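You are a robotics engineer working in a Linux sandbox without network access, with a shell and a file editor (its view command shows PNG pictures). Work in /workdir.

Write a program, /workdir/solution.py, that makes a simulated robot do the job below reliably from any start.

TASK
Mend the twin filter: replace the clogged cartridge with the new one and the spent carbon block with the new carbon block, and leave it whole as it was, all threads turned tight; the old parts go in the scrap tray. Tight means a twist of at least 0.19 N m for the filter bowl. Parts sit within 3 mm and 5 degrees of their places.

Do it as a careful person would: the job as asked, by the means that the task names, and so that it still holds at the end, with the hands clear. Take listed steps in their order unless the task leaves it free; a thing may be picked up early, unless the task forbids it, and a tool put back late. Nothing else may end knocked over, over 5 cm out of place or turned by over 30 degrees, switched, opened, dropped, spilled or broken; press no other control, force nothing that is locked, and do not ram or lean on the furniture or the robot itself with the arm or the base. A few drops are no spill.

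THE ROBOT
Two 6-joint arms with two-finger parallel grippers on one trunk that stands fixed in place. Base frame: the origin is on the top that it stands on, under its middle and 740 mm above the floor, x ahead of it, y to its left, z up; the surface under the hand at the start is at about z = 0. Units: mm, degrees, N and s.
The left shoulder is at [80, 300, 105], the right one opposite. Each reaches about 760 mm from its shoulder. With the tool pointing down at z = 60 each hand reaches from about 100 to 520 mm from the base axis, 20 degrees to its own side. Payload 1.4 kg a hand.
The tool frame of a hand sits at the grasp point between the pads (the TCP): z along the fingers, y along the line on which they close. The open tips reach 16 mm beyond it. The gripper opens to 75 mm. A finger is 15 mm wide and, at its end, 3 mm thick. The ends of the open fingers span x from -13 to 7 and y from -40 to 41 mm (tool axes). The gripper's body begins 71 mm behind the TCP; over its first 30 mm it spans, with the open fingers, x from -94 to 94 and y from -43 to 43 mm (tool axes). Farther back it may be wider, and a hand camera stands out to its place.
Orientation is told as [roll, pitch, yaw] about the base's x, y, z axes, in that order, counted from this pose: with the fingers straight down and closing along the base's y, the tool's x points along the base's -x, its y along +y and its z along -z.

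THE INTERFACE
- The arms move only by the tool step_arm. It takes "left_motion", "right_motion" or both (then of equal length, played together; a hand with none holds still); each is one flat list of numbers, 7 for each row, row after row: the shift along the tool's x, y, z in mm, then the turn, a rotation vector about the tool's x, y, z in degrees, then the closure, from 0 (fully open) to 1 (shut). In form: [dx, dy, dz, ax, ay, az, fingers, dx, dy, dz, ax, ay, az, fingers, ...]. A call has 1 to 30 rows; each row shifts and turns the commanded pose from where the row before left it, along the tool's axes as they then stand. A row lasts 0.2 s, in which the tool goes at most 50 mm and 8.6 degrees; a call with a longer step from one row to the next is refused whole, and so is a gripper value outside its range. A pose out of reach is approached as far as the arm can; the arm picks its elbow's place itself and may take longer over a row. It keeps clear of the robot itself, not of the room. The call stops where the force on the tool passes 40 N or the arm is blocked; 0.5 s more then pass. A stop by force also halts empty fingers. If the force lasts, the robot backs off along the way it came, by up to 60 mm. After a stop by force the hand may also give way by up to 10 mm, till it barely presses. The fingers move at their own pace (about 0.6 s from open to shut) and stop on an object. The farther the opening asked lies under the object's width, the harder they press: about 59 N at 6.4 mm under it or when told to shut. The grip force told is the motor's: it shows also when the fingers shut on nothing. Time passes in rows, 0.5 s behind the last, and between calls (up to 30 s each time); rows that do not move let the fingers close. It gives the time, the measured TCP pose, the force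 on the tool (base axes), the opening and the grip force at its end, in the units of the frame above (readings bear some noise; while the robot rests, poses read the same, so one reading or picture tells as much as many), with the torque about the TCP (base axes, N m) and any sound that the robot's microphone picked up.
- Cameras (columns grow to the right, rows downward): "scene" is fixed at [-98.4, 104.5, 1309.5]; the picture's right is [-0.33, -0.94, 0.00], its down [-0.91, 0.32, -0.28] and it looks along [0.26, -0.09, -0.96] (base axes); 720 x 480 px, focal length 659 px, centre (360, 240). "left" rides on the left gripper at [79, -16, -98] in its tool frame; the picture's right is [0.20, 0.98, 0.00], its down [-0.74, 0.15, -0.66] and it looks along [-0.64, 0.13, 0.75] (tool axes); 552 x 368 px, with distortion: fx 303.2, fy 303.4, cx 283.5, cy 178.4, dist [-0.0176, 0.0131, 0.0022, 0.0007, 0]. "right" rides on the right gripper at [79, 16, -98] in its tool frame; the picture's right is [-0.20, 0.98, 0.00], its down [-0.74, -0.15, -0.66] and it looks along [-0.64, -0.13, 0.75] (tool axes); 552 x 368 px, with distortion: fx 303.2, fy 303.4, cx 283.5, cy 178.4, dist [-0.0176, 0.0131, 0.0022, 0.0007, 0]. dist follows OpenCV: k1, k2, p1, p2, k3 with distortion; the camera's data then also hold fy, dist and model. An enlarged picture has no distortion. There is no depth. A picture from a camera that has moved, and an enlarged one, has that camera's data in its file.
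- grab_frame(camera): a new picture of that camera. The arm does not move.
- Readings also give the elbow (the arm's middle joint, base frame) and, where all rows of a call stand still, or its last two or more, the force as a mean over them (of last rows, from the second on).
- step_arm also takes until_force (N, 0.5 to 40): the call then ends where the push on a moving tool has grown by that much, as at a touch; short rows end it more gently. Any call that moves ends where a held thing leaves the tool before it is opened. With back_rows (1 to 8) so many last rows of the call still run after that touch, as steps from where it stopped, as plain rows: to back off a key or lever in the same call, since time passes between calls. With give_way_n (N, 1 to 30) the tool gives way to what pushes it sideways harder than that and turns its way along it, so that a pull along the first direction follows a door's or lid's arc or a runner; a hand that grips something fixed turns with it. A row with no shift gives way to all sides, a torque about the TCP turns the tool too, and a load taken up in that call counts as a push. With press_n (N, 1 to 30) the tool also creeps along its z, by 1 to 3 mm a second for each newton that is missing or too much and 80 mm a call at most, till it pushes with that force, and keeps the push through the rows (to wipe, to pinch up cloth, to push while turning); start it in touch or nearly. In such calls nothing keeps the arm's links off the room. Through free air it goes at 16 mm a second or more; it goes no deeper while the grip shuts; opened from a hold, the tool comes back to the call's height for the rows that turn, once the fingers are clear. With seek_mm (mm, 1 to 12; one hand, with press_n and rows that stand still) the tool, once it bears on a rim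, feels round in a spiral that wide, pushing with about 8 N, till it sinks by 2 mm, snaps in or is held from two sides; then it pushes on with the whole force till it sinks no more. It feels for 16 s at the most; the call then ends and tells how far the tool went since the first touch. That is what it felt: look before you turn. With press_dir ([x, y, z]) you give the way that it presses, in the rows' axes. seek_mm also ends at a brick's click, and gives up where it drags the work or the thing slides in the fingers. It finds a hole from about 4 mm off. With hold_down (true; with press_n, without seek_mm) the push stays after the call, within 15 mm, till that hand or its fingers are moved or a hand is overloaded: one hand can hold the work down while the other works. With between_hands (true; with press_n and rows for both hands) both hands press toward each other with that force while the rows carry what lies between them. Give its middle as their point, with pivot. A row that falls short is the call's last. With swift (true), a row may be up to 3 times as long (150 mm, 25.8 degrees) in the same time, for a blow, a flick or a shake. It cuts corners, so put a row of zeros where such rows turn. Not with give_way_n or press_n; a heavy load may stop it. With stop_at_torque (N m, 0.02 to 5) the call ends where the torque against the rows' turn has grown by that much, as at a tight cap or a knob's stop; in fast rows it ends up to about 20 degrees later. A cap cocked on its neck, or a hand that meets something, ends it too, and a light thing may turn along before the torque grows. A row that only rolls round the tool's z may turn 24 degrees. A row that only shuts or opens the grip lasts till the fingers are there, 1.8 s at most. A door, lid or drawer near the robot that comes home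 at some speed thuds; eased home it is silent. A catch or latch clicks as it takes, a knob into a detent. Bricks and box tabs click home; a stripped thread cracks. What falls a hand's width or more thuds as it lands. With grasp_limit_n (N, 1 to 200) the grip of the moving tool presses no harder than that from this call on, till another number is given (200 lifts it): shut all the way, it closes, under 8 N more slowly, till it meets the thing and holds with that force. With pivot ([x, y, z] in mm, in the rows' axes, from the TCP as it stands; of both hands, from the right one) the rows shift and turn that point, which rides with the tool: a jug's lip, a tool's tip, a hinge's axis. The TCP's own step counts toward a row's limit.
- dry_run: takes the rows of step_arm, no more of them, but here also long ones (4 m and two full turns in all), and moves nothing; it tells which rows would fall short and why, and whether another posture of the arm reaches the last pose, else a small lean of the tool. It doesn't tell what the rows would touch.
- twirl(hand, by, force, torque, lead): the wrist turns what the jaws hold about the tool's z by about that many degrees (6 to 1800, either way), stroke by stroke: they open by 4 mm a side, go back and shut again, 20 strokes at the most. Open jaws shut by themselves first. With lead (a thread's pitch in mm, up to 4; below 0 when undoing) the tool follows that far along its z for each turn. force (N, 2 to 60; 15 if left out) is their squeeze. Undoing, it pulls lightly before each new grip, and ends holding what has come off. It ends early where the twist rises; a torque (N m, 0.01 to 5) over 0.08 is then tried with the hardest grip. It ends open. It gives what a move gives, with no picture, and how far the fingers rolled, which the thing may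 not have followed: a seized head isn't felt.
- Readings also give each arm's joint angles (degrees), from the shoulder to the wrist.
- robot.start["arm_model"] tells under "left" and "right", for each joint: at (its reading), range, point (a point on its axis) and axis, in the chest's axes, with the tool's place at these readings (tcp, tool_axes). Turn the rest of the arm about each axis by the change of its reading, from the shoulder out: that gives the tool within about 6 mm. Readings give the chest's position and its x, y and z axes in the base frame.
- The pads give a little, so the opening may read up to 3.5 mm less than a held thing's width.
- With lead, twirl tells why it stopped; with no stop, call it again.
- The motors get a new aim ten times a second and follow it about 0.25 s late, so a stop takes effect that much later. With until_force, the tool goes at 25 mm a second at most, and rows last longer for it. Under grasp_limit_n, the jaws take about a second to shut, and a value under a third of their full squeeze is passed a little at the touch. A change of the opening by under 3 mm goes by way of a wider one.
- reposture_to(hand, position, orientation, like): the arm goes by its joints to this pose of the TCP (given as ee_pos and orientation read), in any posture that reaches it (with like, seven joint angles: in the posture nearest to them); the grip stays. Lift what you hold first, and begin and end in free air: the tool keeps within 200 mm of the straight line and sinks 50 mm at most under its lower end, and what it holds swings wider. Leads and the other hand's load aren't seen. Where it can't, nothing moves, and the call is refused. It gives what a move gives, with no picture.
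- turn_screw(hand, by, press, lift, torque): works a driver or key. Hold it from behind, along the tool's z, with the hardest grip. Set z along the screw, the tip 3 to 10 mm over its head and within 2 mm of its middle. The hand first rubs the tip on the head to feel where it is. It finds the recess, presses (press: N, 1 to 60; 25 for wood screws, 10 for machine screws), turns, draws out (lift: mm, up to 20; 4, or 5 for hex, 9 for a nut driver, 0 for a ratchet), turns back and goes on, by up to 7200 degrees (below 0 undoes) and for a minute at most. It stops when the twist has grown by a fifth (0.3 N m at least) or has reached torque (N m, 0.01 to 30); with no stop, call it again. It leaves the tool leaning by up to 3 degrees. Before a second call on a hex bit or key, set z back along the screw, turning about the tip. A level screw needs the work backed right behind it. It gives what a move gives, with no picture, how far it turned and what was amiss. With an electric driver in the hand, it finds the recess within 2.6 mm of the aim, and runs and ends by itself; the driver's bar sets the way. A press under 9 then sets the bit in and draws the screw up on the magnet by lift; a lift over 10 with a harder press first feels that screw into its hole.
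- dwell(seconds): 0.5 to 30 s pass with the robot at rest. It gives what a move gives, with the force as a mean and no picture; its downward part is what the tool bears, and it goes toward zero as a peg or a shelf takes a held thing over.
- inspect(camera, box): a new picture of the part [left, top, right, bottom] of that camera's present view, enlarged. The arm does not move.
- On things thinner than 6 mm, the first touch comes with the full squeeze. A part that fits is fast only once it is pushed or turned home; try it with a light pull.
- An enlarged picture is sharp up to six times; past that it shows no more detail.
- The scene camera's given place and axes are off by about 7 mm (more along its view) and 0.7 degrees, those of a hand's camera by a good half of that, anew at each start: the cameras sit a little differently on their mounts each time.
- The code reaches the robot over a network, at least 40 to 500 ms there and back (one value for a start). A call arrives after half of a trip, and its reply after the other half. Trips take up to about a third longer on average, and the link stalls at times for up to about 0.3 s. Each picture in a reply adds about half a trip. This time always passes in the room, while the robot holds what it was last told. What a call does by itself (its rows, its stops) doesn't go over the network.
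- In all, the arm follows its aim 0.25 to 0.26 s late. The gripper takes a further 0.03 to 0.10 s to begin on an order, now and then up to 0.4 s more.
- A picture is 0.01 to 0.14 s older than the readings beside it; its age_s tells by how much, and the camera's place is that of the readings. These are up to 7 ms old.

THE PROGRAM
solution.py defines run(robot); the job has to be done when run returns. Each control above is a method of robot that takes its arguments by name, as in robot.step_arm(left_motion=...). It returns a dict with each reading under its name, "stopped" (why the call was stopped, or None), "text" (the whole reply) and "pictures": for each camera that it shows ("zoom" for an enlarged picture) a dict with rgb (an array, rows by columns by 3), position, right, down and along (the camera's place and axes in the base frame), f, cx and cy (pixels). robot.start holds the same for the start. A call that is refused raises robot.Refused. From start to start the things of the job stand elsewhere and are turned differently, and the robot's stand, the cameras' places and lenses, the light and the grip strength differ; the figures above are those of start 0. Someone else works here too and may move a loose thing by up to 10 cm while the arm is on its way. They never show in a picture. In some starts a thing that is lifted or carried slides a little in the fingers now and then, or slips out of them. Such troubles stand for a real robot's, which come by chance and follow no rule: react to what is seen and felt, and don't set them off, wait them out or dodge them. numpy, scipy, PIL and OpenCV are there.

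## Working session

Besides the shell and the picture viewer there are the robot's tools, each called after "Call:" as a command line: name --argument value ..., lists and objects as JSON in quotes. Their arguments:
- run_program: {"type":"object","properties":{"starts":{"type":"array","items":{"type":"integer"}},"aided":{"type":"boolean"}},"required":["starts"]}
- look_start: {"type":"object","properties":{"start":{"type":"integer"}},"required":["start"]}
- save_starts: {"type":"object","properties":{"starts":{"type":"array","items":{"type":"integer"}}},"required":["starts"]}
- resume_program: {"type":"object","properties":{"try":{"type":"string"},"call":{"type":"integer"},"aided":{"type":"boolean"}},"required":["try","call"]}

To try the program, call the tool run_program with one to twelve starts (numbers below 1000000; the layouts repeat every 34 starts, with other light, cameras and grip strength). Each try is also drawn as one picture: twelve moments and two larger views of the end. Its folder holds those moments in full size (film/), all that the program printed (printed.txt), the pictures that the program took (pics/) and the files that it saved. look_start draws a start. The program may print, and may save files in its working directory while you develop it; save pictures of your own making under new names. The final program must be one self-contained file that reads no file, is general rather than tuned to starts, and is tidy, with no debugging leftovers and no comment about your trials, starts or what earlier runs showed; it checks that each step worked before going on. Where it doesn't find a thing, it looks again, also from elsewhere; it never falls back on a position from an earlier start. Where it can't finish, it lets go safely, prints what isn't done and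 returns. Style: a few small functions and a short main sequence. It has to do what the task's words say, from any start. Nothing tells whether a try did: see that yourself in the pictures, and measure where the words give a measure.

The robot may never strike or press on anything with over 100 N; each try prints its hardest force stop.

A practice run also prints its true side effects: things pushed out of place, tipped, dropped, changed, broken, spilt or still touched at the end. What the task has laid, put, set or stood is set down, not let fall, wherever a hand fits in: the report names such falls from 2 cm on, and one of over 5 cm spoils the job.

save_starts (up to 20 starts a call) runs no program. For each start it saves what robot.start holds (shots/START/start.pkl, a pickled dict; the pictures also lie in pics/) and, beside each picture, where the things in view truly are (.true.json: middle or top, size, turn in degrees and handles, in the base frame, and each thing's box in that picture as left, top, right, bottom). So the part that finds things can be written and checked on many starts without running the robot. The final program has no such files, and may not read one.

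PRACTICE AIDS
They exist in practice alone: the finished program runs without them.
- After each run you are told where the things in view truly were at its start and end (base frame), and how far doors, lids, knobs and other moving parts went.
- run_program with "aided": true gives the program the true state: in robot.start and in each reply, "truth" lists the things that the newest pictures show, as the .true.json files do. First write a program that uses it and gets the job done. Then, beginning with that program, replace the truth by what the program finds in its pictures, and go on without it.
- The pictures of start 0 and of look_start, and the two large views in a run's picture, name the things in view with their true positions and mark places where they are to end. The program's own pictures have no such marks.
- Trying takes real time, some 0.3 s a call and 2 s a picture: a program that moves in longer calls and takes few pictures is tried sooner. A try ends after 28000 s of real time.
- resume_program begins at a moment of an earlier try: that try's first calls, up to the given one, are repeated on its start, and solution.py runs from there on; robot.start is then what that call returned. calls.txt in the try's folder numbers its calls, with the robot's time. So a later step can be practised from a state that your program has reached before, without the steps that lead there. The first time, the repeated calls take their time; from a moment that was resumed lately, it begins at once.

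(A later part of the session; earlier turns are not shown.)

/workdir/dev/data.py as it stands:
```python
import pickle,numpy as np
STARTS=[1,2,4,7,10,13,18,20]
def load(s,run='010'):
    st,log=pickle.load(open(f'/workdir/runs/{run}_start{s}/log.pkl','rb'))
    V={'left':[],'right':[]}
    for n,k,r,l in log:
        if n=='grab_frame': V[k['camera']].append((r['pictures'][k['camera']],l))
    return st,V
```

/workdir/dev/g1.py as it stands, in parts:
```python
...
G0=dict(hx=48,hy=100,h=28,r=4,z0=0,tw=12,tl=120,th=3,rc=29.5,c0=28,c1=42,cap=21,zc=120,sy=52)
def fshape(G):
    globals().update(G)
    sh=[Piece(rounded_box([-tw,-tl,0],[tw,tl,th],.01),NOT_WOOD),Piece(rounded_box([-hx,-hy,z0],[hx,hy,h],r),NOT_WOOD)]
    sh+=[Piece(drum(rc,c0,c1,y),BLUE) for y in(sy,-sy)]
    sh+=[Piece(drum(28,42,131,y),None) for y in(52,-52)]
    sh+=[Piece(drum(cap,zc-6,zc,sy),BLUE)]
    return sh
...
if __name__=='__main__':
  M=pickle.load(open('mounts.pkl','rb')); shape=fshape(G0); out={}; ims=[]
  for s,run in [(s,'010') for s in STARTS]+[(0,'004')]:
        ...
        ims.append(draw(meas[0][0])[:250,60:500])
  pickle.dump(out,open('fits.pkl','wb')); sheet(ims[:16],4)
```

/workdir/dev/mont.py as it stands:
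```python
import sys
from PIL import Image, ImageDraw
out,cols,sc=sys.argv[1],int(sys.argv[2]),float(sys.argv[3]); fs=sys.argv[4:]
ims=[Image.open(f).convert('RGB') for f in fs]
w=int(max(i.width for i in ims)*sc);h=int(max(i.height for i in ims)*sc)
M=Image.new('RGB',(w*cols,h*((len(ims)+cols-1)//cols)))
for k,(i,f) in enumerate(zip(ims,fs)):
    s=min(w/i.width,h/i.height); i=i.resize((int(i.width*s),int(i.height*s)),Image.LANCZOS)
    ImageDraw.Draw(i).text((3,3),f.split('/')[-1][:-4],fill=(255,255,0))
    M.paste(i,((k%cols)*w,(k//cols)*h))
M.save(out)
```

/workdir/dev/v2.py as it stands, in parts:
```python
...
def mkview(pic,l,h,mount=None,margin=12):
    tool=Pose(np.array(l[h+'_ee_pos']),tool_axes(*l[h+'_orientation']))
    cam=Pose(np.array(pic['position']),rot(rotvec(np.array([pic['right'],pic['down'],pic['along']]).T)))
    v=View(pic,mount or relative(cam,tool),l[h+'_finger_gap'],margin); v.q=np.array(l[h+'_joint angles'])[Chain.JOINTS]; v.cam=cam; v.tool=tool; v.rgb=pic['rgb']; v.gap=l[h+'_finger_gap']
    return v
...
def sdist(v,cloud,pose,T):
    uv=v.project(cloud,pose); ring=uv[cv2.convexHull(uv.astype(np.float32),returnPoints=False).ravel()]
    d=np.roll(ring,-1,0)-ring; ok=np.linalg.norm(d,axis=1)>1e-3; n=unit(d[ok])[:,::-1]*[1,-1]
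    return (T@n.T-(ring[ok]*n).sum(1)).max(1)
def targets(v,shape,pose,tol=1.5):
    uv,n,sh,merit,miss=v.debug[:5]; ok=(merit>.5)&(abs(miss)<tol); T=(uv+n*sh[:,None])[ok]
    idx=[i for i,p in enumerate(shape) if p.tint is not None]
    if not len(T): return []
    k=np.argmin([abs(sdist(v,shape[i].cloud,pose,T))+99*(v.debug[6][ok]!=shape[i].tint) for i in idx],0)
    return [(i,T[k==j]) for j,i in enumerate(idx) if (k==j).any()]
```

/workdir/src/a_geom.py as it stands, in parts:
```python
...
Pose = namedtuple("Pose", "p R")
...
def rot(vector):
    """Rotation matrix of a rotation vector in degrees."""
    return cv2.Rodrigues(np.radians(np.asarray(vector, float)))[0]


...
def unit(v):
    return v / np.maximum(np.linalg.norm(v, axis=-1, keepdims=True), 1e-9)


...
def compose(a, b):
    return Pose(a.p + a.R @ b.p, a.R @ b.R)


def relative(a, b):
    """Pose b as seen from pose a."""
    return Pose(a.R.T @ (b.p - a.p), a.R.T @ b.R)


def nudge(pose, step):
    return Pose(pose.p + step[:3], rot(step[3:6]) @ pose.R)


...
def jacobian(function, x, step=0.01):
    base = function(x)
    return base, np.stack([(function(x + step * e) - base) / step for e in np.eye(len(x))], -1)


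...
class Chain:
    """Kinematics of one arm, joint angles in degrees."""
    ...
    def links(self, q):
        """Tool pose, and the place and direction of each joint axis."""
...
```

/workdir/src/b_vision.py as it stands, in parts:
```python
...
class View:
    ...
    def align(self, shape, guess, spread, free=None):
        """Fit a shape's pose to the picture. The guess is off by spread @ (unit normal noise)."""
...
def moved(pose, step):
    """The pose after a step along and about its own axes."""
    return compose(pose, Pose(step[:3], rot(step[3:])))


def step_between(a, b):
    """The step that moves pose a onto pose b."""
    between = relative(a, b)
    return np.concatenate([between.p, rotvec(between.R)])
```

View /workdir/t.png

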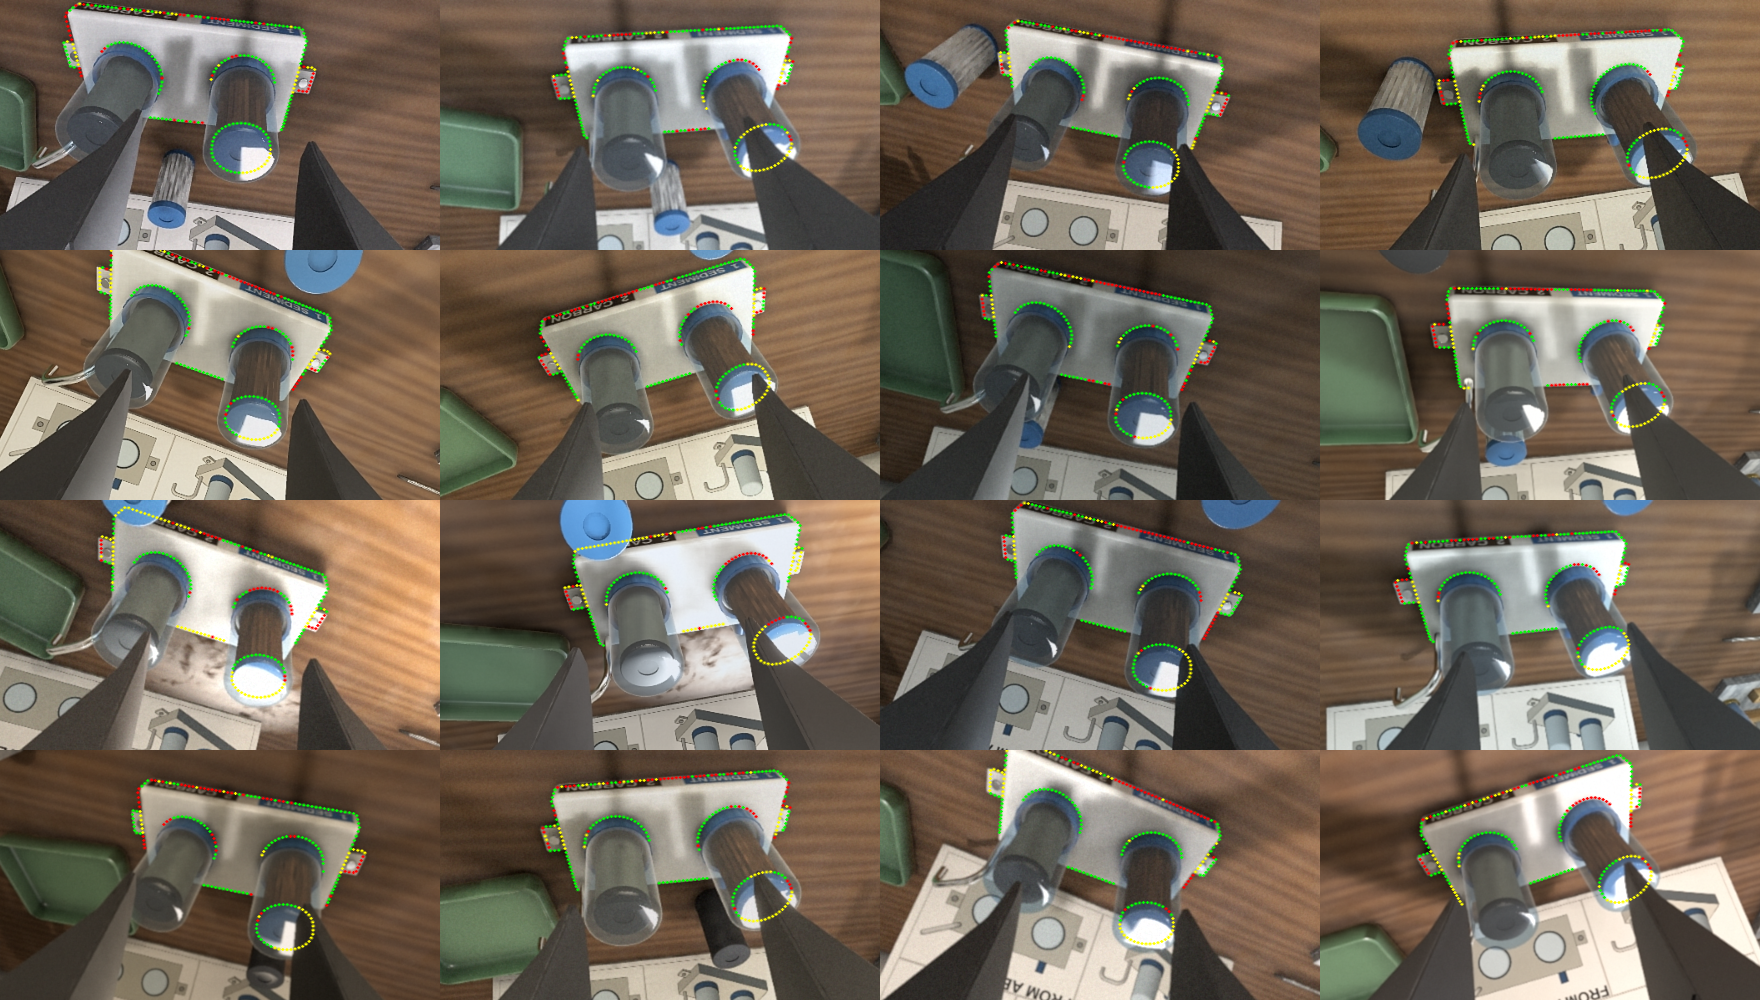

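```bash
cd /workdir/dev; cat > g2.py <<'E'
from g1 import *
import g1
out=pickle.load(open('fits.pkl','rb')); M=pickle.load(open('mounts.pkl','rb'))
G=dict(G0); names=list(G)
views=[]
for s,run in [(s,'010') for s in STARTS]+[(0,'004')]:
    st,V=load(s,run)
    for hand in V:
        for i,q,cam,tool,f,T in out[s,hand][4]:
            views.append([mkview(*V[hand][i],hand,M[s,hand],4),f.pose,s,hand,i])
            del views[-1][0].rgb
            if s==0 and i>4: views.pop()
views=views[::2]
for it in range(5):
    shape=fshape(G); shs=[fshape({**G,k:G[k]+.02}) for k in names]
    A=np.eye(len(names))/3**2; b=np.array([G0[k]-G[k] for k in names])/3**2; allr={}
    for e in views:
        v=e[0]; f=v.align(shape,e[1],np.diag([2,2,2,.5,.5,.5])); e[1]=f.pose; T=targets(v,shape,f.pose,2.5)
        R=lambda sh,p:np.concatenate([sdist(v,sh[k].cloud,p,P) for k,P in T])
        r,Jp=jacobian(lambda d:R(shape,moved(f.pose,d)),np.zeros(6)); Jg=np.stack([(R(sh,f.pose)-r)/.02 for sh in shs],1)
        w=1/(1+(r/.7)**2); Jp=Jp*w[:,None]**.5;Jg=Jg*w[:,None]**.5; r2=r*w**.5
        Pm=np.eye(len(r))-Jp@np.linalg.solve(Jp.T@Jp+1e-3*np.eye(6),Jp.T)
        A+=Jg.T@Pm@Jg; b-=Jg.T@Pm@r2
        for k,P in T: allr.setdefault(k,[]).extend(sdist(v,shape[k].cloud,f.pose,P))
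    for k in('sy','h','zc'): A[names.index(k),names.index(k)]+=1e5*(k!='h')
    d=np.linalg.solve(A,b); G={k:G[k]+x*1.3 for k,x in zip(names,d)}; G['r']=max(G['r'],.1)
    print({k:round(float(x),2) for k,x in G.items()},{k:(len(x),round(np.median(x),2),round(np.median(np.abs(x)),2)) for k,x in allr.items()})
E
OMP_NUM_THREADS=1 python g2.py 2>&1 | sed 's/np.float64//g'; cd ..; python - <<'E'
import cv2,numpy as np
a=cv2.imread('runs/010_start2/pics/'+sorted(f for f in __import__('os').listdir('runs/010_start2/pics') if f.endswith('left.png'))[3])
b=cv2.imread('runs/005_start0/pics/009_zoom.png')
print(b.shape)
cv2.imwrite('t.png',np.hstack([cv2.resize(a[:160,160:420],None,fx=3.5,fy=3.5,interpolation=cv2.INTER_CUBIC),cv2.resize(b,(840,560),interpolation=cv2.INTER_CUBIC)]))
E
```

```text
{'hx': 49.55, 'hy': 100.26, 'h': 27.68, 'r': 5.5, 'z0': 0.13, 'tw': 12.0, 'tl': 121.7, 'th': 3.31, 'rc': 29.44, 'c0': 27.59, 'c1': 41.93, 'cap': 21.01, 'zc': 120.0, 'sy': 52.0} {0: (517, (0.53), (0.75)), 1: (4084, (0.25), (0.5)), 2: (1053, (-0.26), (0.48)), 3: (1062, (0.02), (0.32)), 6: (1666, (-0.02), (0.28))}
{'hx': 50.22, 'hy': 100.27, 'h': 28.15, 'r': 5.49, 'z0': 0.21, 'tw': 11.78, 'tl': 122.12, 'th': 4.75, 'rc': 29.41, 'c0': 27.98, 'c1': 43.17, 'cap': 21.17, 'zc': 120.0, 'sy': 52.0} {0: (668, (0.06), (0.28)), 1: (4388, (0.04), (0.3)), 2: (1053, (-0.25), (0.46)), 3: (1087, (0.0), (0.27)), 6: (1678, (-0.02), (0.27))}
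{'hx': 50.25, 'hy': 100.21, 'h': 28.49, 'r': 5.42, 'z0': -0.1, 'tw': 11.71, 'tl': 122.01, 'th': 5.29, 'rc': 29.37, 'c0': 28.18, 'c1': 43.81, 'cap': 21.2, 'zc': 120.0, 'sy': 52.0} {0: (688, (-0.04), (0.25)), 1: (4379, (-0.0), (0.25)), 2: (1031, (-0.03), (0.25)), 3: (1067, (0.01), (0.25)), 6: (1688, (-0.01), (0.26))}
{'hx': 50.28, 'hy': 100.21, 'h': 28.52, 'r': 5.42, 'z0': -0.26, 'tw': 11.69, 'tl': 122.01, 'th': 5.36, 'rc': 29.35, 'c0': 28.14, 'c1': 43.87, 'cap': 21.21, 'zc': 120.0, 'sy': 52.0} {0: (680, (-0.01), (0.24)), 1: (4358, (-0.0), (0.24)), 2: (1030, (-0.01), (0.25)), 3: (1066, (-0.0), (0.24)), 6: (1674, (0.01), (0.26))}
{'hx': 50.27, 'hy': 100.21, 'h': 28.57, 'r': 5.41, 'z0': -0.22, 'tw': 11.69, 'tl': 122.0, 'th': 5.41, 'rc': 29.35, 'c0': 28.18, 'c1': 43.8, 'cap': 21.21, 'zc': 120.0, 'sy': 52.0} {0: (680, (-0.01), (0.25)), 1: (4331, (-0.0), (0.23)), 2: (1019, (0.0), (0.25)), 3: (1058, (0.0), (0.24)), 6: (1679, (0.02), (0.26))}
(480, 720, 3)
```

View /workdir/t.png

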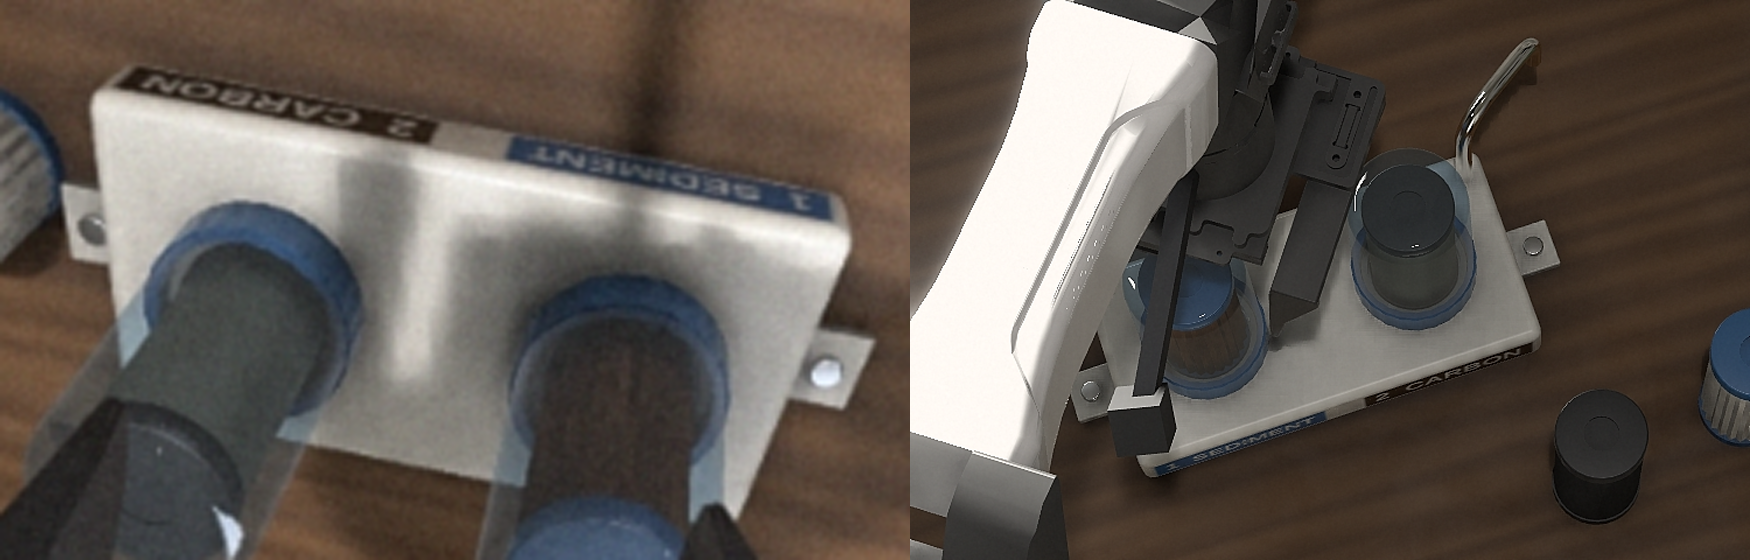

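```bash
cd /workdir/dev; sed -i 's/^G0=.*/G0=dict(hx=50.2,hy=100.2,h=28.4,r=5.3,z0=0,tw=11.8,tl=122,th=5.2,rc=29.4,c0=28.1,c1=44,cap=21.15,zc=120,sy=52)/' g1.py; OMP_NUM_THREADS=1 python g1.py | cut -c1-170
cat > k1.py <<'E'
from v2 import *
from scipy.optimize import least_squares
out=pickle.load(open('fits.pkl','rb')); M=pickle.load(open('mounts.pkl','rb'))
def run(key,mode,verbose=False):
    am,chest,O,off,D=out[key]; ch=Chain(am,np.array(chest)); camt=relative(M[key],I)
    sig=[3]*6+[.5]*3+[.15]*3
    if 'sag' in mode: sig+=[1,1,1,1]
    else: sig+=[1e-4]*4
    sig+=[2]*3+[2]*3 if 'tool' in mode else [1e-4]*6
    sig+=[3]*3+[1]*3 if 'base' in mode else [1e-4]*6
    sig+=[.02]*6 if 'gain' in mode else [1e-6]*6
    sig+=[3]*4 if 'len' in mode else [1e-4]*4
    sig=np.array(sig)
    def pose(q,x):
        t,pts,ax=ch.links(q)
        com=t.p+t.R@[-44,0,-110]
        tau=np.array([np.cross(com-pts[j],-Z)@ax[j] for j in(1,2,3,4)])/[300,300,100,100]
        qq=q+x[:6]+np.r_[0,tau*x[12:16],0]+x[28:34]*(q-ch.rest)
        t,pts,ax=ch.links(qq); t=Pose(t.p+x[34]*unit(pts[2]-pts[1])+x[35]*unit(pts[3]-pts[2])+x[36]*unit(pts[4]-pts[3])+x[37]*ax[1],t.R)
        t=moved(t,x[16:22]); t=nudge(t,x[22:28])
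        return moved(compose(t,camt),x[6:12])
    Ws=[np.linalg.inv(np.linalg.cholesky(np.eye(6)+f.root@np.diag([.3,.3,.3,.1,.1,.1])**2@f.root.T)) for i,q,c,t,f,T in D]
    def res(z): return np.concatenate([W@(f.root@step_between(f.pose,relative(pose(q,z*sig),O))-f.rest) for W,(i,q,c,t,f,T) in zip(Ws,D)]+[z])
    z=np.zeros(len(sig))
    for _ in range(4):
        r,J=jacobian(res,z,1e-3); z=z-np.linalg.lstsq(J,r,rcond=None)[0]
    x=z*sig
    E=np.array([step_between(f.pose,relative(pose(q,x),O)) for i,q,c,t,f,T in D])
    if verbose:
        print(key,x[abs(sig)>1e-3])
        for (i,q,c,t,f,T),e in zip(D,E): print(i,q,e,np.sqrt(np.diag(np.linalg.inv(f.root.T@f.root))))
    return (res(z)**2).sum()/len(D)/6,E,x
if __name__=='__main__':
  for mode in('','sag','tool','base','gain','len','sag tool','sag gain','sag len','sag tool base gain len'):
    R=[run(k,mode) for k in out]; E=np.vstack([r[1] for r in R])
    print(mode,np.mean([r[0] for r in R]).round(2),np.sqrt((E**2).mean(0)))
  run((1,'left'),'',True)
E
OMP_NUM_THREADS=1 python k1.py
```

```text
1 left [-1.26  3.16 -2.33  4.33  3.09 -1.6 ] share [0.77 0.73 0.85 0.89 0.75 0.77 0.89 0.64] chi [2.3 1.7 1.9 6.6 1.7 3.3 5.9 2. ]
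1 right [ 0.26  1.99 -1.68  2.56  2.16 -1.59] share [0.73 0.63 0.72 0.7  0.62 0.55 0.71 0.56] chi [1.1 1.5 1.3 2.2 1.8 1.2 2.8 0.6]
2 left [ 0.22 -0.35 -0.11  0.23 -0.63  1.74] share [0.74 0.68 0.81 0.81 0.72 0.72 0.87 0.57] chi [1.2 1.2 1.3 2.7 1.  0.9 3.5 1.4]
2 right [-0.96  1.73 -1.55  2.83  0.18 -2.75] share [0.72 0.75 0.88 0.81 0.74 0.57 0.8  0.6 ] chi [1.5 1.3 1.6 2.4 1.2 1.6 1.9 0.8]
4 left [ 0.65  0.7  -1.3   1.58  2.48  1.76] share [0.8  0.83 0.87 0.85 0.83 0.77 0.73 0.77] chi [1.2 1.1 1.1 1.9 0.7 1.4 1.3 1.4]
4 right [ 1.09  0.03 -0.56 -0.26  0.82 -0.22] share [0.85 0.79 0.87 0.82 0.77 0.71 0.63 0.69] chi [1.2 0.9 1.6 1.7 0.8 0.5 1.9 1.9]
7 left [-0.06  1.57 -1.2   1.81  1.59 -1.05] share [0.73 0.72 0.85 0.82 0.73 0.67 0.84 0.69] chi [2.5 1.5 1.6 3.8 1.3 1.6 2.5 0.8]
7 right [-0.47  2.33 -2.33  3.    0.51 -3.43] share [0.75 0.65 0.75 0.79 0.67 0.59 0.67 0.58] chi [1.  1.5 1.3 1.9 1.6 1.5 2.5 0.7]
10 left [-0.39  1.5  -1.4   2.38  0.97 -0.28] share [0.58 0.62 0.87 0.83 0.63 0.6  0.8  0.56] chi [2.6 1.2 1.7 4.  1.4 2.2 2.  1.3]
10 right [-1.25  2.98 -3.45  5.02  0.64  0.57] share [0.65 0.6  0.68 0.66 0.65 0.62 0.72 0.62] chi [1.5 1.4 1.  2.3 0.9 1.3 1.9 1.5]
13 left [ 2.92 -0.59 -0.03 -1.31  2.03  2.55] share [0.77 0.75 0.82 0.91 0.75 0.74 0.87 0.72] chi [1.6 1.6 2.7 6.5 1.5 2.2 4.4 2.8]
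13 right [ 2.54  0.48 -1.17 -1.43  1.56  2.21] share [0.75 0.71 0.91 0.79 0.74 0.65 0.71 0.6 ] chi [1.4 1.5 2.2 2.8 1.8 1.  2.6 2.7]
18 left [ 1.54 -1.65  1.13 -1.98 -1.11  1.59] share [0.75 0.76 0.81 0.87 0.76 0.73 0.82 0.65] chi [1.4 1.2 3.1 6.  1.7 2.  6.4 3.2]
18 right [-0.44  1.59 -1.55  2.19  0.69 -1.93] share [0.75 0.67 0.78 0.76 0.67 0.63 0.81 0.58] chi [1.2 1.3 1.3 1.8 1.6 1.  0.9 0.6]
20 left [ 2.    0.77 -1.37  0.81  3.88 -0.58] share [0.7  0.68 0.77 0.81 0.68 0.65 0.59 0.6 ] chi [1.7 1.1 1.5 2.2 1.1 0.7 2.1 1.6]
20 right [ 0.26  0.45 -1.12  0.78 -0.39  2.55] share [0.78 0.63 0.87 0.81 0.65 0.55 0.46 0.56] chi [1.2 0.7 1.6 1.6 0.8 1.1 1.9 2. ]
0 left [-2.13  3.09 -2.07  3.62  0.78 -0.24] share [0.71 0.69 0.8  0.77 0.67 0.83 0.75 0.74 0.8  0.78 0.76 0.77 0.81 0.75] chi [2.  2.5 1.  1.4 2.8 1.8 1.6 2.  1.3 1.  1.
0 right [ 0.42  2.6  -3.66  3.33  2.37 -1.55] share [0.59 0.83 0.78 0.79 0.58 0.81 0.61 0.63 0.77 0.72 0.78 0.67 0.82 0.67] chi [1.5 1.7 1.5 1.8 1.5 1.5 1.7 1.6 1.8 1.  1
 3.57 [0.83 0.85 1.05 0.23 0.31 0.17]
sag 2.09 [0.56 0.64 0.72 0.23 0.22 0.16]
tool 2.37 [0.62 0.74 0.95 0.24 0.31 0.2 ]
base 1.26 [0.53 0.46 0.56 0.14 0.16 0.16]
gain 1.85 [0.54 0.61 0.68 0.21 0.21 0.17]
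len 2.56 [0.7  0.71 0.9  0.16 0.19 0.15]
sag tool 1.69 [0.56 0.6  0.67 0.25 0.23 0.18]
sag gain 1.76 [0.54 0.57 0.62 0.2  0.21 0.17]
sag len 1.79 [0.56 0.58 0.76 0.19 0.16 0.14]
sag tool base gain len 0.85 [0.48 0.39 0.51 0.15 0.16 0.14]
(1, 'left') [-1.84  2.89 -3.24  5.14  2.53 -1.84 -1.24 -1.61  3.45  0.4   0.38  0.63]
2 [56.8  1.7 85.5 82.4 90.2 50.4] [ 2.12  0.49  0.21 -0.06 -0.48 -0.08] [0.19 0.13 0.35 0.12 0.17 0.12]
3 [56.4  2.3 86.  82.2 90.2 -0.6] [ 0.49 -0.42  0.42  0.01 -0.12 -0.1 ] [0.24 0.21 0.58 0.14 0.15 0.14]
4 [ 54.4  -2.   89.3  82.1  90.  -49.7] [-0.73 -0.38 -0.11  0.13  0.08 -0.13] [0.15 0.24 0.54 0.15 0.15 0.12]
5 [ 72.5  -9.4  94.9  82.1 109.7 -69.9] [ 0.88  1.48 -2.61 -0.04  0.03  0.06] [0.16 0.22 0.67 0.16 0.15 0.12]
6 [56.3  1.9 86.7 81.6 90.5 -0.4] [-0.37 -0.68 -0.1   0.08 -0.16 -0.29] [0.24 0.21 0.53 0.13 0.15 0.14]
7 [42.5  1.3 87.4 82.1 75.3 20.2] [ 0.43 -0.53 -0.2   0.33 -0.23 -0.1 ] [0.19 0.16 0.42 0.11 0.16 0.12]
0 [ 12.5 -23.4  99.3  81.4  59.4 104.6] [-0.84 -3.46 -2.13  0.15  0.27 -0.05] [0.2  0.31 0.95 0.19 0.18 0.17]
1 [37.9 -6.  90.1 81.7 69.1 70.8] [ 0.53  1.43 -1.4   0.5  -0.19  0.19] [0.33 0.27 0.88 0.18 0.19 0.18]
```

```bash
cd /workdir/dev; cat > k2.py <<'E'
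from v2 import *
out=pickle.load(open('fits.pkl','rb')); M=pickle.load(open('mounts.pkl','rb'))
P=dict(off=[3]*6,mt=[.5]*3+[.15]*3,sag=[1]*4,toolp=[3]*3,toolr=[2]*3,bp=[5]*3,br=[2]*3,wr=[2]*3,gain=[.02]*6,len=[3]*4,tilt=[1]*10,f=[.01])
def run(key,mode,verbose=False):
    am,chest,O,off,D=out[key]; ch=Chain(am,np.array(chest)); camt=relative(M[key],I)
    names=['off','mt']+mode.split(); sig=np.concatenate([P[n] for n in names])
    def split(x):
        d={n:np.zeros(len(P[n])) for n in P};i=0
        for n in names: d[n]=x[i:i+len(P[n])]; i+=len(P[n])
        return d
    def pose(q,x):
        d=split(x)
        t,pts,ax=ch.links(q)
        com=t.p+t.R@[-44,0,-110]
        tau=np.array([np.cross(com-pts[j],-Z)@ax[j] for j in(1,2,3,4)])/[300,300,100,100]
        qq=q+d['off']+np.r_[0,tau*d['sag'],0]+d['gain']*(q-ch.rest)
        t,pts,ax=ch.links(qq); l=d['len']; t=Pose(t.p+l[0]*unit(pts[2]-pts[1])+l[1]*unit(pts[3]-pts[2])+l[2]*unit(pts[4]-pts[3])+l[3]*ax[1],t.R)
        t=moved(t,np.r_[d['toolp'],d['toolr']]); t=nudge(t,np.r_[d['bp'],d['wr']]); B=rot(d['br']); t=Pose(pts[0]+B@(t.p-pts[0]),B@t.R)
        return moved(compose(t,camt),d['mt'])
    Ws=[np.linalg.inv(np.linalg.cholesky(np.eye(6)+f.root@np.diag([.3,.3,.3,.1,.1,.1])**2@f.root.T)) for i,q,c,t,f,T in D]
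    def res(z): return np.concatenate([W@(f.root@step_between(f.pose,relative(pose(q,z*sig),O))-f.rest) for W,(i,q,c,t,f,T) in zip(Ws,D)]+[z])
    z=np.zeros(len(sig))
    for _ in range(3):
        r,J=jacobian(res,z,1e-3); z=z-np.linalg.lstsq(J,r,rcond=None)[0]
    x=z*sig
    E=np.array([step_between(f.pose,relative(pose(q,x),O)) for i,q,c,t,f,T in D])
    if verbose: print(key,*[(n,split(x)[n]) for n in names])
    return ((res(z)**2).sum()+np.linalg.slogdet(J.T@J)[1])/len(D)/6,E,x
if __name__=='__main__':
  for mode in sys.argv[2:]:
    R=[run(k,mode,mode==sys.argv[1]) for k in out]; E=np.vstack([r[1] for r in R])
    print(mode,np.mean([r[0] for r in R]).round(2),np.sqrt((E**2).mean(0)))
E
OMP_NUM_THREADS=1 python k2.py 'bp br' '' bp br wr 'bp br' 'bp wr' 'bp sag' 'bp br sag' 'bp br toolp'  'bp br gain' 'bp br len' | sed 's/array//g'
```

```text
 4.75 [0.83 0.85 1.05 0.23 0.31 0.17]
bp 2.89 [0.55 0.6  0.76 0.17 0.16 0.15]
br 4.27 [0.8  0.8  0.84 0.19 0.21 0.15]
wr 3.43 [0.6  0.56 0.93 0.2  0.21 0.16]
(1, 'left') ('off', ([0.29, 1.16, 0.13, 4.07, 2.32, 0.27])) ('mt', ([-0.42,  0.71,  0.57,  0.1 ,  0.1 ,  0.17])) ('bp', ([16.7 ,  0.85,  0.83])) ('br', ([ 0.36, -0.96, -0.13]))
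(1, 'right') ('off', ([ 0.39,  0.74,  1.12,  1.25,  1.58, -1.06])) ('mt', ([ 0.3 ,  0.52,  0.39,  0.05,  0.04, -0.03])) ('bp', ([7.2 , 1.05, 4.81])) ('br', ([-0.23, -0.79,  0.17]))
(2, 'left') ('off', ([-0.06,  0.13,  0.01, -0.79, -1.21,  1.62])) ('mt', ([-0.31,  0.34,  0.43,  0.15, -0.02,  0.04])) ('bp', ([-2.54,  5.82,  3.97])) ('br', ([ 0.67, -0.23,  0.03]))
(2, 'right') ('off', ([-0.08,  1.57,  0.51,  1.63, -0.36, -1.75])) ('mt', ([ 0.25,  0.39,  0.55,  0.04,  0.02, -0.03])) ('bp', ([ 8.45, -2.46,  4.23])) ('br', ([ 0.22, -1.03, -0.04]))
(4, 'left') ('off', ([ 0.42,  0.45, -1.06,  1.35,  2.41,  1.77])) ('mt', ([-0.44,  0.73,  0.55, -0.09, -0.03,  0.06])) ('bp', ([-0.91,  0.8 ,  1.02])) ('br', ([ 0.22,  0.21, -0.19]))
(4, 'right') ('off', ([-0.04,  1.04, -0.72, -0.86,  0.24, -1.24])) ('mt', ([ 0.3 ,  0.47,  0.34, -0.01,  0.05, -0.03])) ('bp', ([-7.28,  0.14,  3.5 ])) ('br', ([-0.14, -0.39, -0.02]))
(7, 'left') ('off', ([ 0.26,  0.48,  0.12,  1.72,  1.18, -0.42])) ('mt', ([-0.36,  0.74,  0.7 ,  0.04,  0.08,  0.15])) ('bp', ([ 6.83, -0.61,  1.36])) ('br', ([ 0.18, -0.47, -0.12]))
(7, 'right') ('off', ([-0.09,  1.24,  0.61,  1.36, -0.22, -2.85])) ('mt', ([ 0.28,  0.59,  0.27, -0.06,  0.01, -0.06])) ('bp', ([ 7.2, -0.5,  5. ])) ('br', ([-0.24, -0.84, -0.04]))
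(10, 'left') ('off', ([ 0.25,  0.26, -0.39,  2.33,  0.53,  0.66])) ('mt', ([-0.25,  0.75,  0.77,  0.  ,  0.18,  0.21])) ('bp', ([7.08, 2.1 , 0.25])) ('br', ([ 0.45, -0.15, -0.11]))
(10, 'right') ('off', ([-0.32,  1.73, -0.12,  3.1 ,  0.14,  1.51])) ('mt', ([ 0.14,  0.44,  0.6 , -0.02, -0.07, -0.08])) ('bp', ([ 8.57, -2.25,  5.83])) ('br', ([-0.21, -0.61, -0.14]))
(13, 'left') ('off', ([ 0.59,  0.62,  0.28, -2.73,  0.74,  0.76])) ('mt', ([-0.23,  0.88,  0.5 ,  0.13,  0.01,  0.04])) ('bp', ([-8.46,  3.09,  4.54])) ('br', ([ 0.55, -0.7 , -0.26]))
(13, 'right') ('off', ([ 0.94,  1.14, -1.78, -1.97,  0.3 ,  1.34])) ('mt', ([ 0.27,  0.72,  0.25,  0.01, -0.05, -0.09])) ('bp', ([-5.25, -5.34,  2.7 ])) ('br', ([-0.88, -0.69,  0.42]))
(18, 'left') ('off', ([-0.01,  0.38, -0.15, -2.69, -2.48,  0.32])) ('mt', ([-0.34,  0.91,  0.61, -0.24,  0.08,  0.13])) ('bp', ([-9.43,  7.65,  2.62])) ('br', ([ 0.7 , -0.57,  0.  ]))
(18, 'right') ('off', ([ 0.17,  0.65,  0.74,  0.98,  0.34, -1.08])) ('mt', ([ 0.34,  0.55,  0.54, -0.09,  0.13,  0.04])) ('bp', ([ 6.97, -1.33,  4.8 ])) ('br', ([-0.27, -0.54,  0.08]))
(20, 'left') ('off', ([ 0.64,  0.84, -0.26, -0.12,  3.63, -1.54])) ('mt', ([-0.52,  0.57,  0.71,  0.03, -0.05,  0.08])) ('bp', ([-3.95, -3.72,  3.95])) ('br', ([-0.07, -0.21, -0.28]))
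(20, 'right') ('off', ([-0.54,  2.14, -2.96,  1.15, -0.92,  1.67])) ('mt', ([ 0.35,  0.56,  0.51, -0.08, -0.01, -0.08])) ('bp', ([-8.47, -1.43,  1.35])) ('br', ([-0.12, -0.3 , -0.24]))
(0, 'left') ('off', ([-0.98,  0.95,  0.23,  4.07,  0.67,  0.49])) ('mt', ([-0.12,  0.86, -0.06, -0.1 ,  0.11,  0.1 ])) ('bp', ([12.11, -5.82, -1.24])) ('br', ([-0.27, -0.5 ,  0.44]))
(0, 'right') ('off', ([ 0.86,  1.92,  0.69,  1.47,  3.13, -0.89])) ('mt', ([0.1 , 0.54, 0.14, 0.  , 0.03, 0.01])) ('bp', ([6.86, 6.4 , 3.83])) ('br', ([ 1.73, -0.44,  0.38]))
bp br 2.74 [0.56 0.54 0.57 0.13 0.16 0.15]
bp wr 2.73 [0.52 0.45 0.6  0.15 0.17 0.16]
bp sag 2.81 [0.52 0.54 0.66 0.14 0.19 0.15]
bp br sag 2.72 [0.52 0.51 0.54 0.12 0.15 0.15]
bp br toolp 2.73 [0.55 0.52 0.53 0.13 0.14 0.16]
bp br gain 2.84 [0.51 0.5  0.51 0.12 0.15 0.13]
bp br len 2.76 [0.52 0.52 0.52 0.13 0.16 0.15]
```

```bash
cd /workdir/dev; cat > k3.py <<'E'
from k2 import *
P.update(off=[1,1.2,1.2,2.5,2.5,2.5],bp=[10,10,6],br=[.7,.7,.01],toolp=[3]*3,toolr=[.5]*3,mt=[.01]*6)
for mode in('bp toolp toolr','bp br toolp toolr','bp sag toolp toolr','bp br sag toolp toolr'):
    R=[run(k,mode) for k in out]; E=np.vstack([r[1] for r in R]); Xs=np.array([r[2] for r in R])
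    print(mode,np.mean([r[0] for r in R]).round(2),np.sqrt((E**2).mean(0)))
    for j in(0,1): print('  mean',np.delete(Xs[j::2].mean(0),range(6,12)),'\n  std ',np.delete(Xs[j::2].std(0),range(6,12)))
Es={}
for k,r in zip(out,R):
    if k[0]:
        for (i,*_),e in zip(out[k][4],r[1]): Es.setdefault((k[1],i),[]).append(e)
for k in sorted(Es): print(k,np.mean(Es[k],0),np.std(Es[k],0))
E
OMP_NUM_THREADS=1 python k3.py
```

```text
bp toolp toolr 2.73 [0.55 0.55 0.63 0.2  0.18 0.17]
  mean [-0.47  0.46  0.14  0.54  0.98 -0.35 -2.15 -1.04  3.78 -1.64 -0.59  1.18 -0.34  0.2   0.03] 
  std  [0.75 0.15 0.58 2.42 1.76 1.07 9.72 2.66 3.54 0.38 0.38 2.25 0.2  0.15 0.05]
  mean [-0.49  1.01  0.17  0.38  0.6  -1.21 -2.96  0.3   6.86 -1.61  0.88  1.37  0.28  0.25 -0.07] 
  std  [0.72 0.5  0.77 1.78 1.01 1.55 7.88 2.33 2.71 0.25 0.46 1.86 0.2  0.1  0.07]
bp br toolp toolr 2.6 [0.54 0.51 0.55 0.14 0.15 0.17]
  mean [ 0.16  0.28 -0.25  0.82  0.87  0.3   0.68  1.73  2.41  0.45 -0.12 -0.   -1.77 -0.26  0.96 -0.19  0.22 -0.01] 
  std  [0.46 0.2  0.47 2.37 1.79 0.99 9.65 3.43 2.67 0.22 0.37 0.   0.38 0.31 2.28 0.12 0.14 0.04]
  mean [ 0.16  0.76 -0.09  0.73  0.48 -0.53  1.55 -1.49  4.66 -0.39 -0.31  0.   -1.72  0.37  0.59  0.08  0.24 -0.03] 
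  std  [0.56 0.31 0.68 1.71 1.13 1.35 8.24 3.33 2.08 0.33 0.35 0.   0.28 0.17 1.73 0.14 0.09 0.05]
bp sag toolp toolr 2.68 [0.52 0.51 0.63 0.18 0.18 0.16]
  mean [-0.36 -0.28 -0.16  1.18  0.99 -0.24 -0.64 -1.82  1.41  0.67 -0.13 -0.17  0.33 -1.66 -0.66  1.26 -0.34  0.19  0.02] 
  std  [0.73 0.4  0.27 1.99 1.76 1.05 9.21 2.35 1.14 0.39 0.33 0.49 0.32 0.33 0.37 0.73 0.19 0.14 0.05]
  mean [-0.38 -0.3  -0.13  1.2   0.65 -1.1  -0.89  2.52  3.02  0.8   0.05 -0.38  0.37 -1.62  0.9   0.85  0.25  0.23 -0.06] 
  std  [0.7  0.23 0.38 1.74 1.01 1.6  7.37 2.09 1.58 0.21 0.28 0.43 0.39 0.22 0.46 0.6  0.2  0.1  0.07]
bp br sag toolp toolr 2.6 [0.52 0.5  0.54 0.15 0.17 0.16]
  mean [ 0.19 -0.24 -0.17  1.06  0.88  0.33  1.64  0.87  1.47  0.32 -0.2  -0.    0.6  -0.16  0.02  0.22 -1.72 -0.34  1.   -0.2   0.19 -0.01] 
  std  [0.48 0.37 0.26 2.02 1.78 0.97 9.2  2.86 1.1  0.17 0.4  0.   0.34 0.33 0.37 0.34 0.31 0.28 0.63 0.12 0.14 0.04]
  mean [ 0.16 -0.13 -0.15  1.17  0.55 -0.53  2.52  0.45  2.45 -0.22 -0.33  0.    0.65  0.   -0.15  0.25 -1.7   0.47  0.38  0.08  0.22 -0.03] 
  std  [0.51 0.14 0.4  1.67 1.13 1.4  7.49 3.16 1.32 0.34 0.28 0.   0.15 0.28 0.31 0.34 0.23 0.2  0.63 0.14 0.09 0.06]
('left', 0) [-0.1   0.01 -0.05  0.16  0.18  0.15] [0.19 0.18 1.07 0.13 0.16 0.06]
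('left', 1) [ 0.22  0.38  0.48  0.07 -0.07  0.26] [0.52 0.24 0.47 0.07 0.1  0.16]
('left', 2) [ 0.04  0.36 -0.12 -0.06  0.08  0.08] [0.29 0.16 0.14 0.05 0.05 0.06]
('left', 3) [-0.49 -0.31 -0.05 -0.04  0.09 -0.15] [0.3  0.41 0.24 0.04 0.03 0.06]
('left', 4) [ 0.29 -0.69  0.21 -0.14  0.02 -0.1 ] [0.32 0.38 0.36 0.06 0.07 0.15]
('left', 5) [ 0.3   0.12 -0.37  0.    0.04  0.09] [0.25 0.23 0.22 0.11 0.07 0.11]
('left', 6) [-0.53 -0.06 -0.06  0.03  0.02 -0.19] [0.26 0.36 0.25 0.05 0.04 0.05]
('left', 7) [ 0.01  0.01 -0.05  0.05 -0.08 -0.09] [0.2  0.33 0.2  0.06 0.07 0.08]
('right', 1) [-0.04  0.05 -0.06 -0.25  0.35 -0.11] [0.24 0.31 1.29 0.17 0.33 0.08]
('right', 2) [ 0.48 -0.49  0.3  -0.05 -0.14 -0.16] [0.23 0.15 0.25 0.06 0.07 0.08]
('right', 3) [ 0.18 -0.18 -0.38  0.12 -0.01 -0.11] [0.33 0.34 0.11 0.07 0.09 0.13]
('right', 4) [-0.64 -0.09  0.15  0.04  0.15  0.07] [0.42 0.43 0.38 0.11 0.11 0.08]
('right', 5) [0.14 0.95 0.07 0.06 0.06 0.21] [0.27 0.57 0.21 0.1  0.07 0.06]
('right', 6) [ 0.43  0.05 -0.76 -0.18  0.18  0.03] [0.17 0.14 0.2  0.16 0.06 0.06]
('right', 7) [-0.63  0.01  0.12  0.03  0.05  0.08] [0.35 0.25 0.21 0.09 0.09 0.08]
('right', 8) [-0.17 -0.02  0.1   0.06 -0.12  0.12] [0.2  0.24 0.2  0.17 0.16 0.13]
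```

```bash
cd /workdir; python dev/mont.py t.png 3 1 runs/005_start0/pics/0{53,65,67,71}_left.png runs/006_start0/pics/0{73,83}_left.png runs/008_start0/pics/0{84,88}_left.png runs/010_start1/pics/014_left.png; python - <<'E'
import cv2,numpy as np,pickle
ims=[]
for s in(10,14,19):
    d=pickle.load(open(f'shots/{s}/start.pkl','rb')); p=d['pictures']['scene']
    R=np.array([p['right'],p['down'],p['along']]); pr=lambda P:((np.array(P)-p['position'])@R.T)
    im=p['rgb'].copy()
    for z in(0,50,100,150,200,250,300):
        for a in np.arange(0,6.28,.3):
            q=pr([50*np.cos(a),50*np.sin(a),z]); cv2.circle(im,(int(q[0]/q[2]*p['f']+p['cx']),int(q[1]/q[2]*p['f']+p['cy'])),1,(255,0,0),-1)
    ims.append(im)
cv2.imwrite('m0.png',np.hstack(ims)[...,::-1])
E
```

```text
Traceback (most recent call last):
  File "/workdir/dev/mont.py", line 4, in <module>
    ims=[Image.open(f).convert('RGB') for f in fs]
         ~~~~~~~~~~^^^
FileNotFoundError: [Errno 2] No such file or directory: 'runs/005_start0/pics/053_left.png'
```

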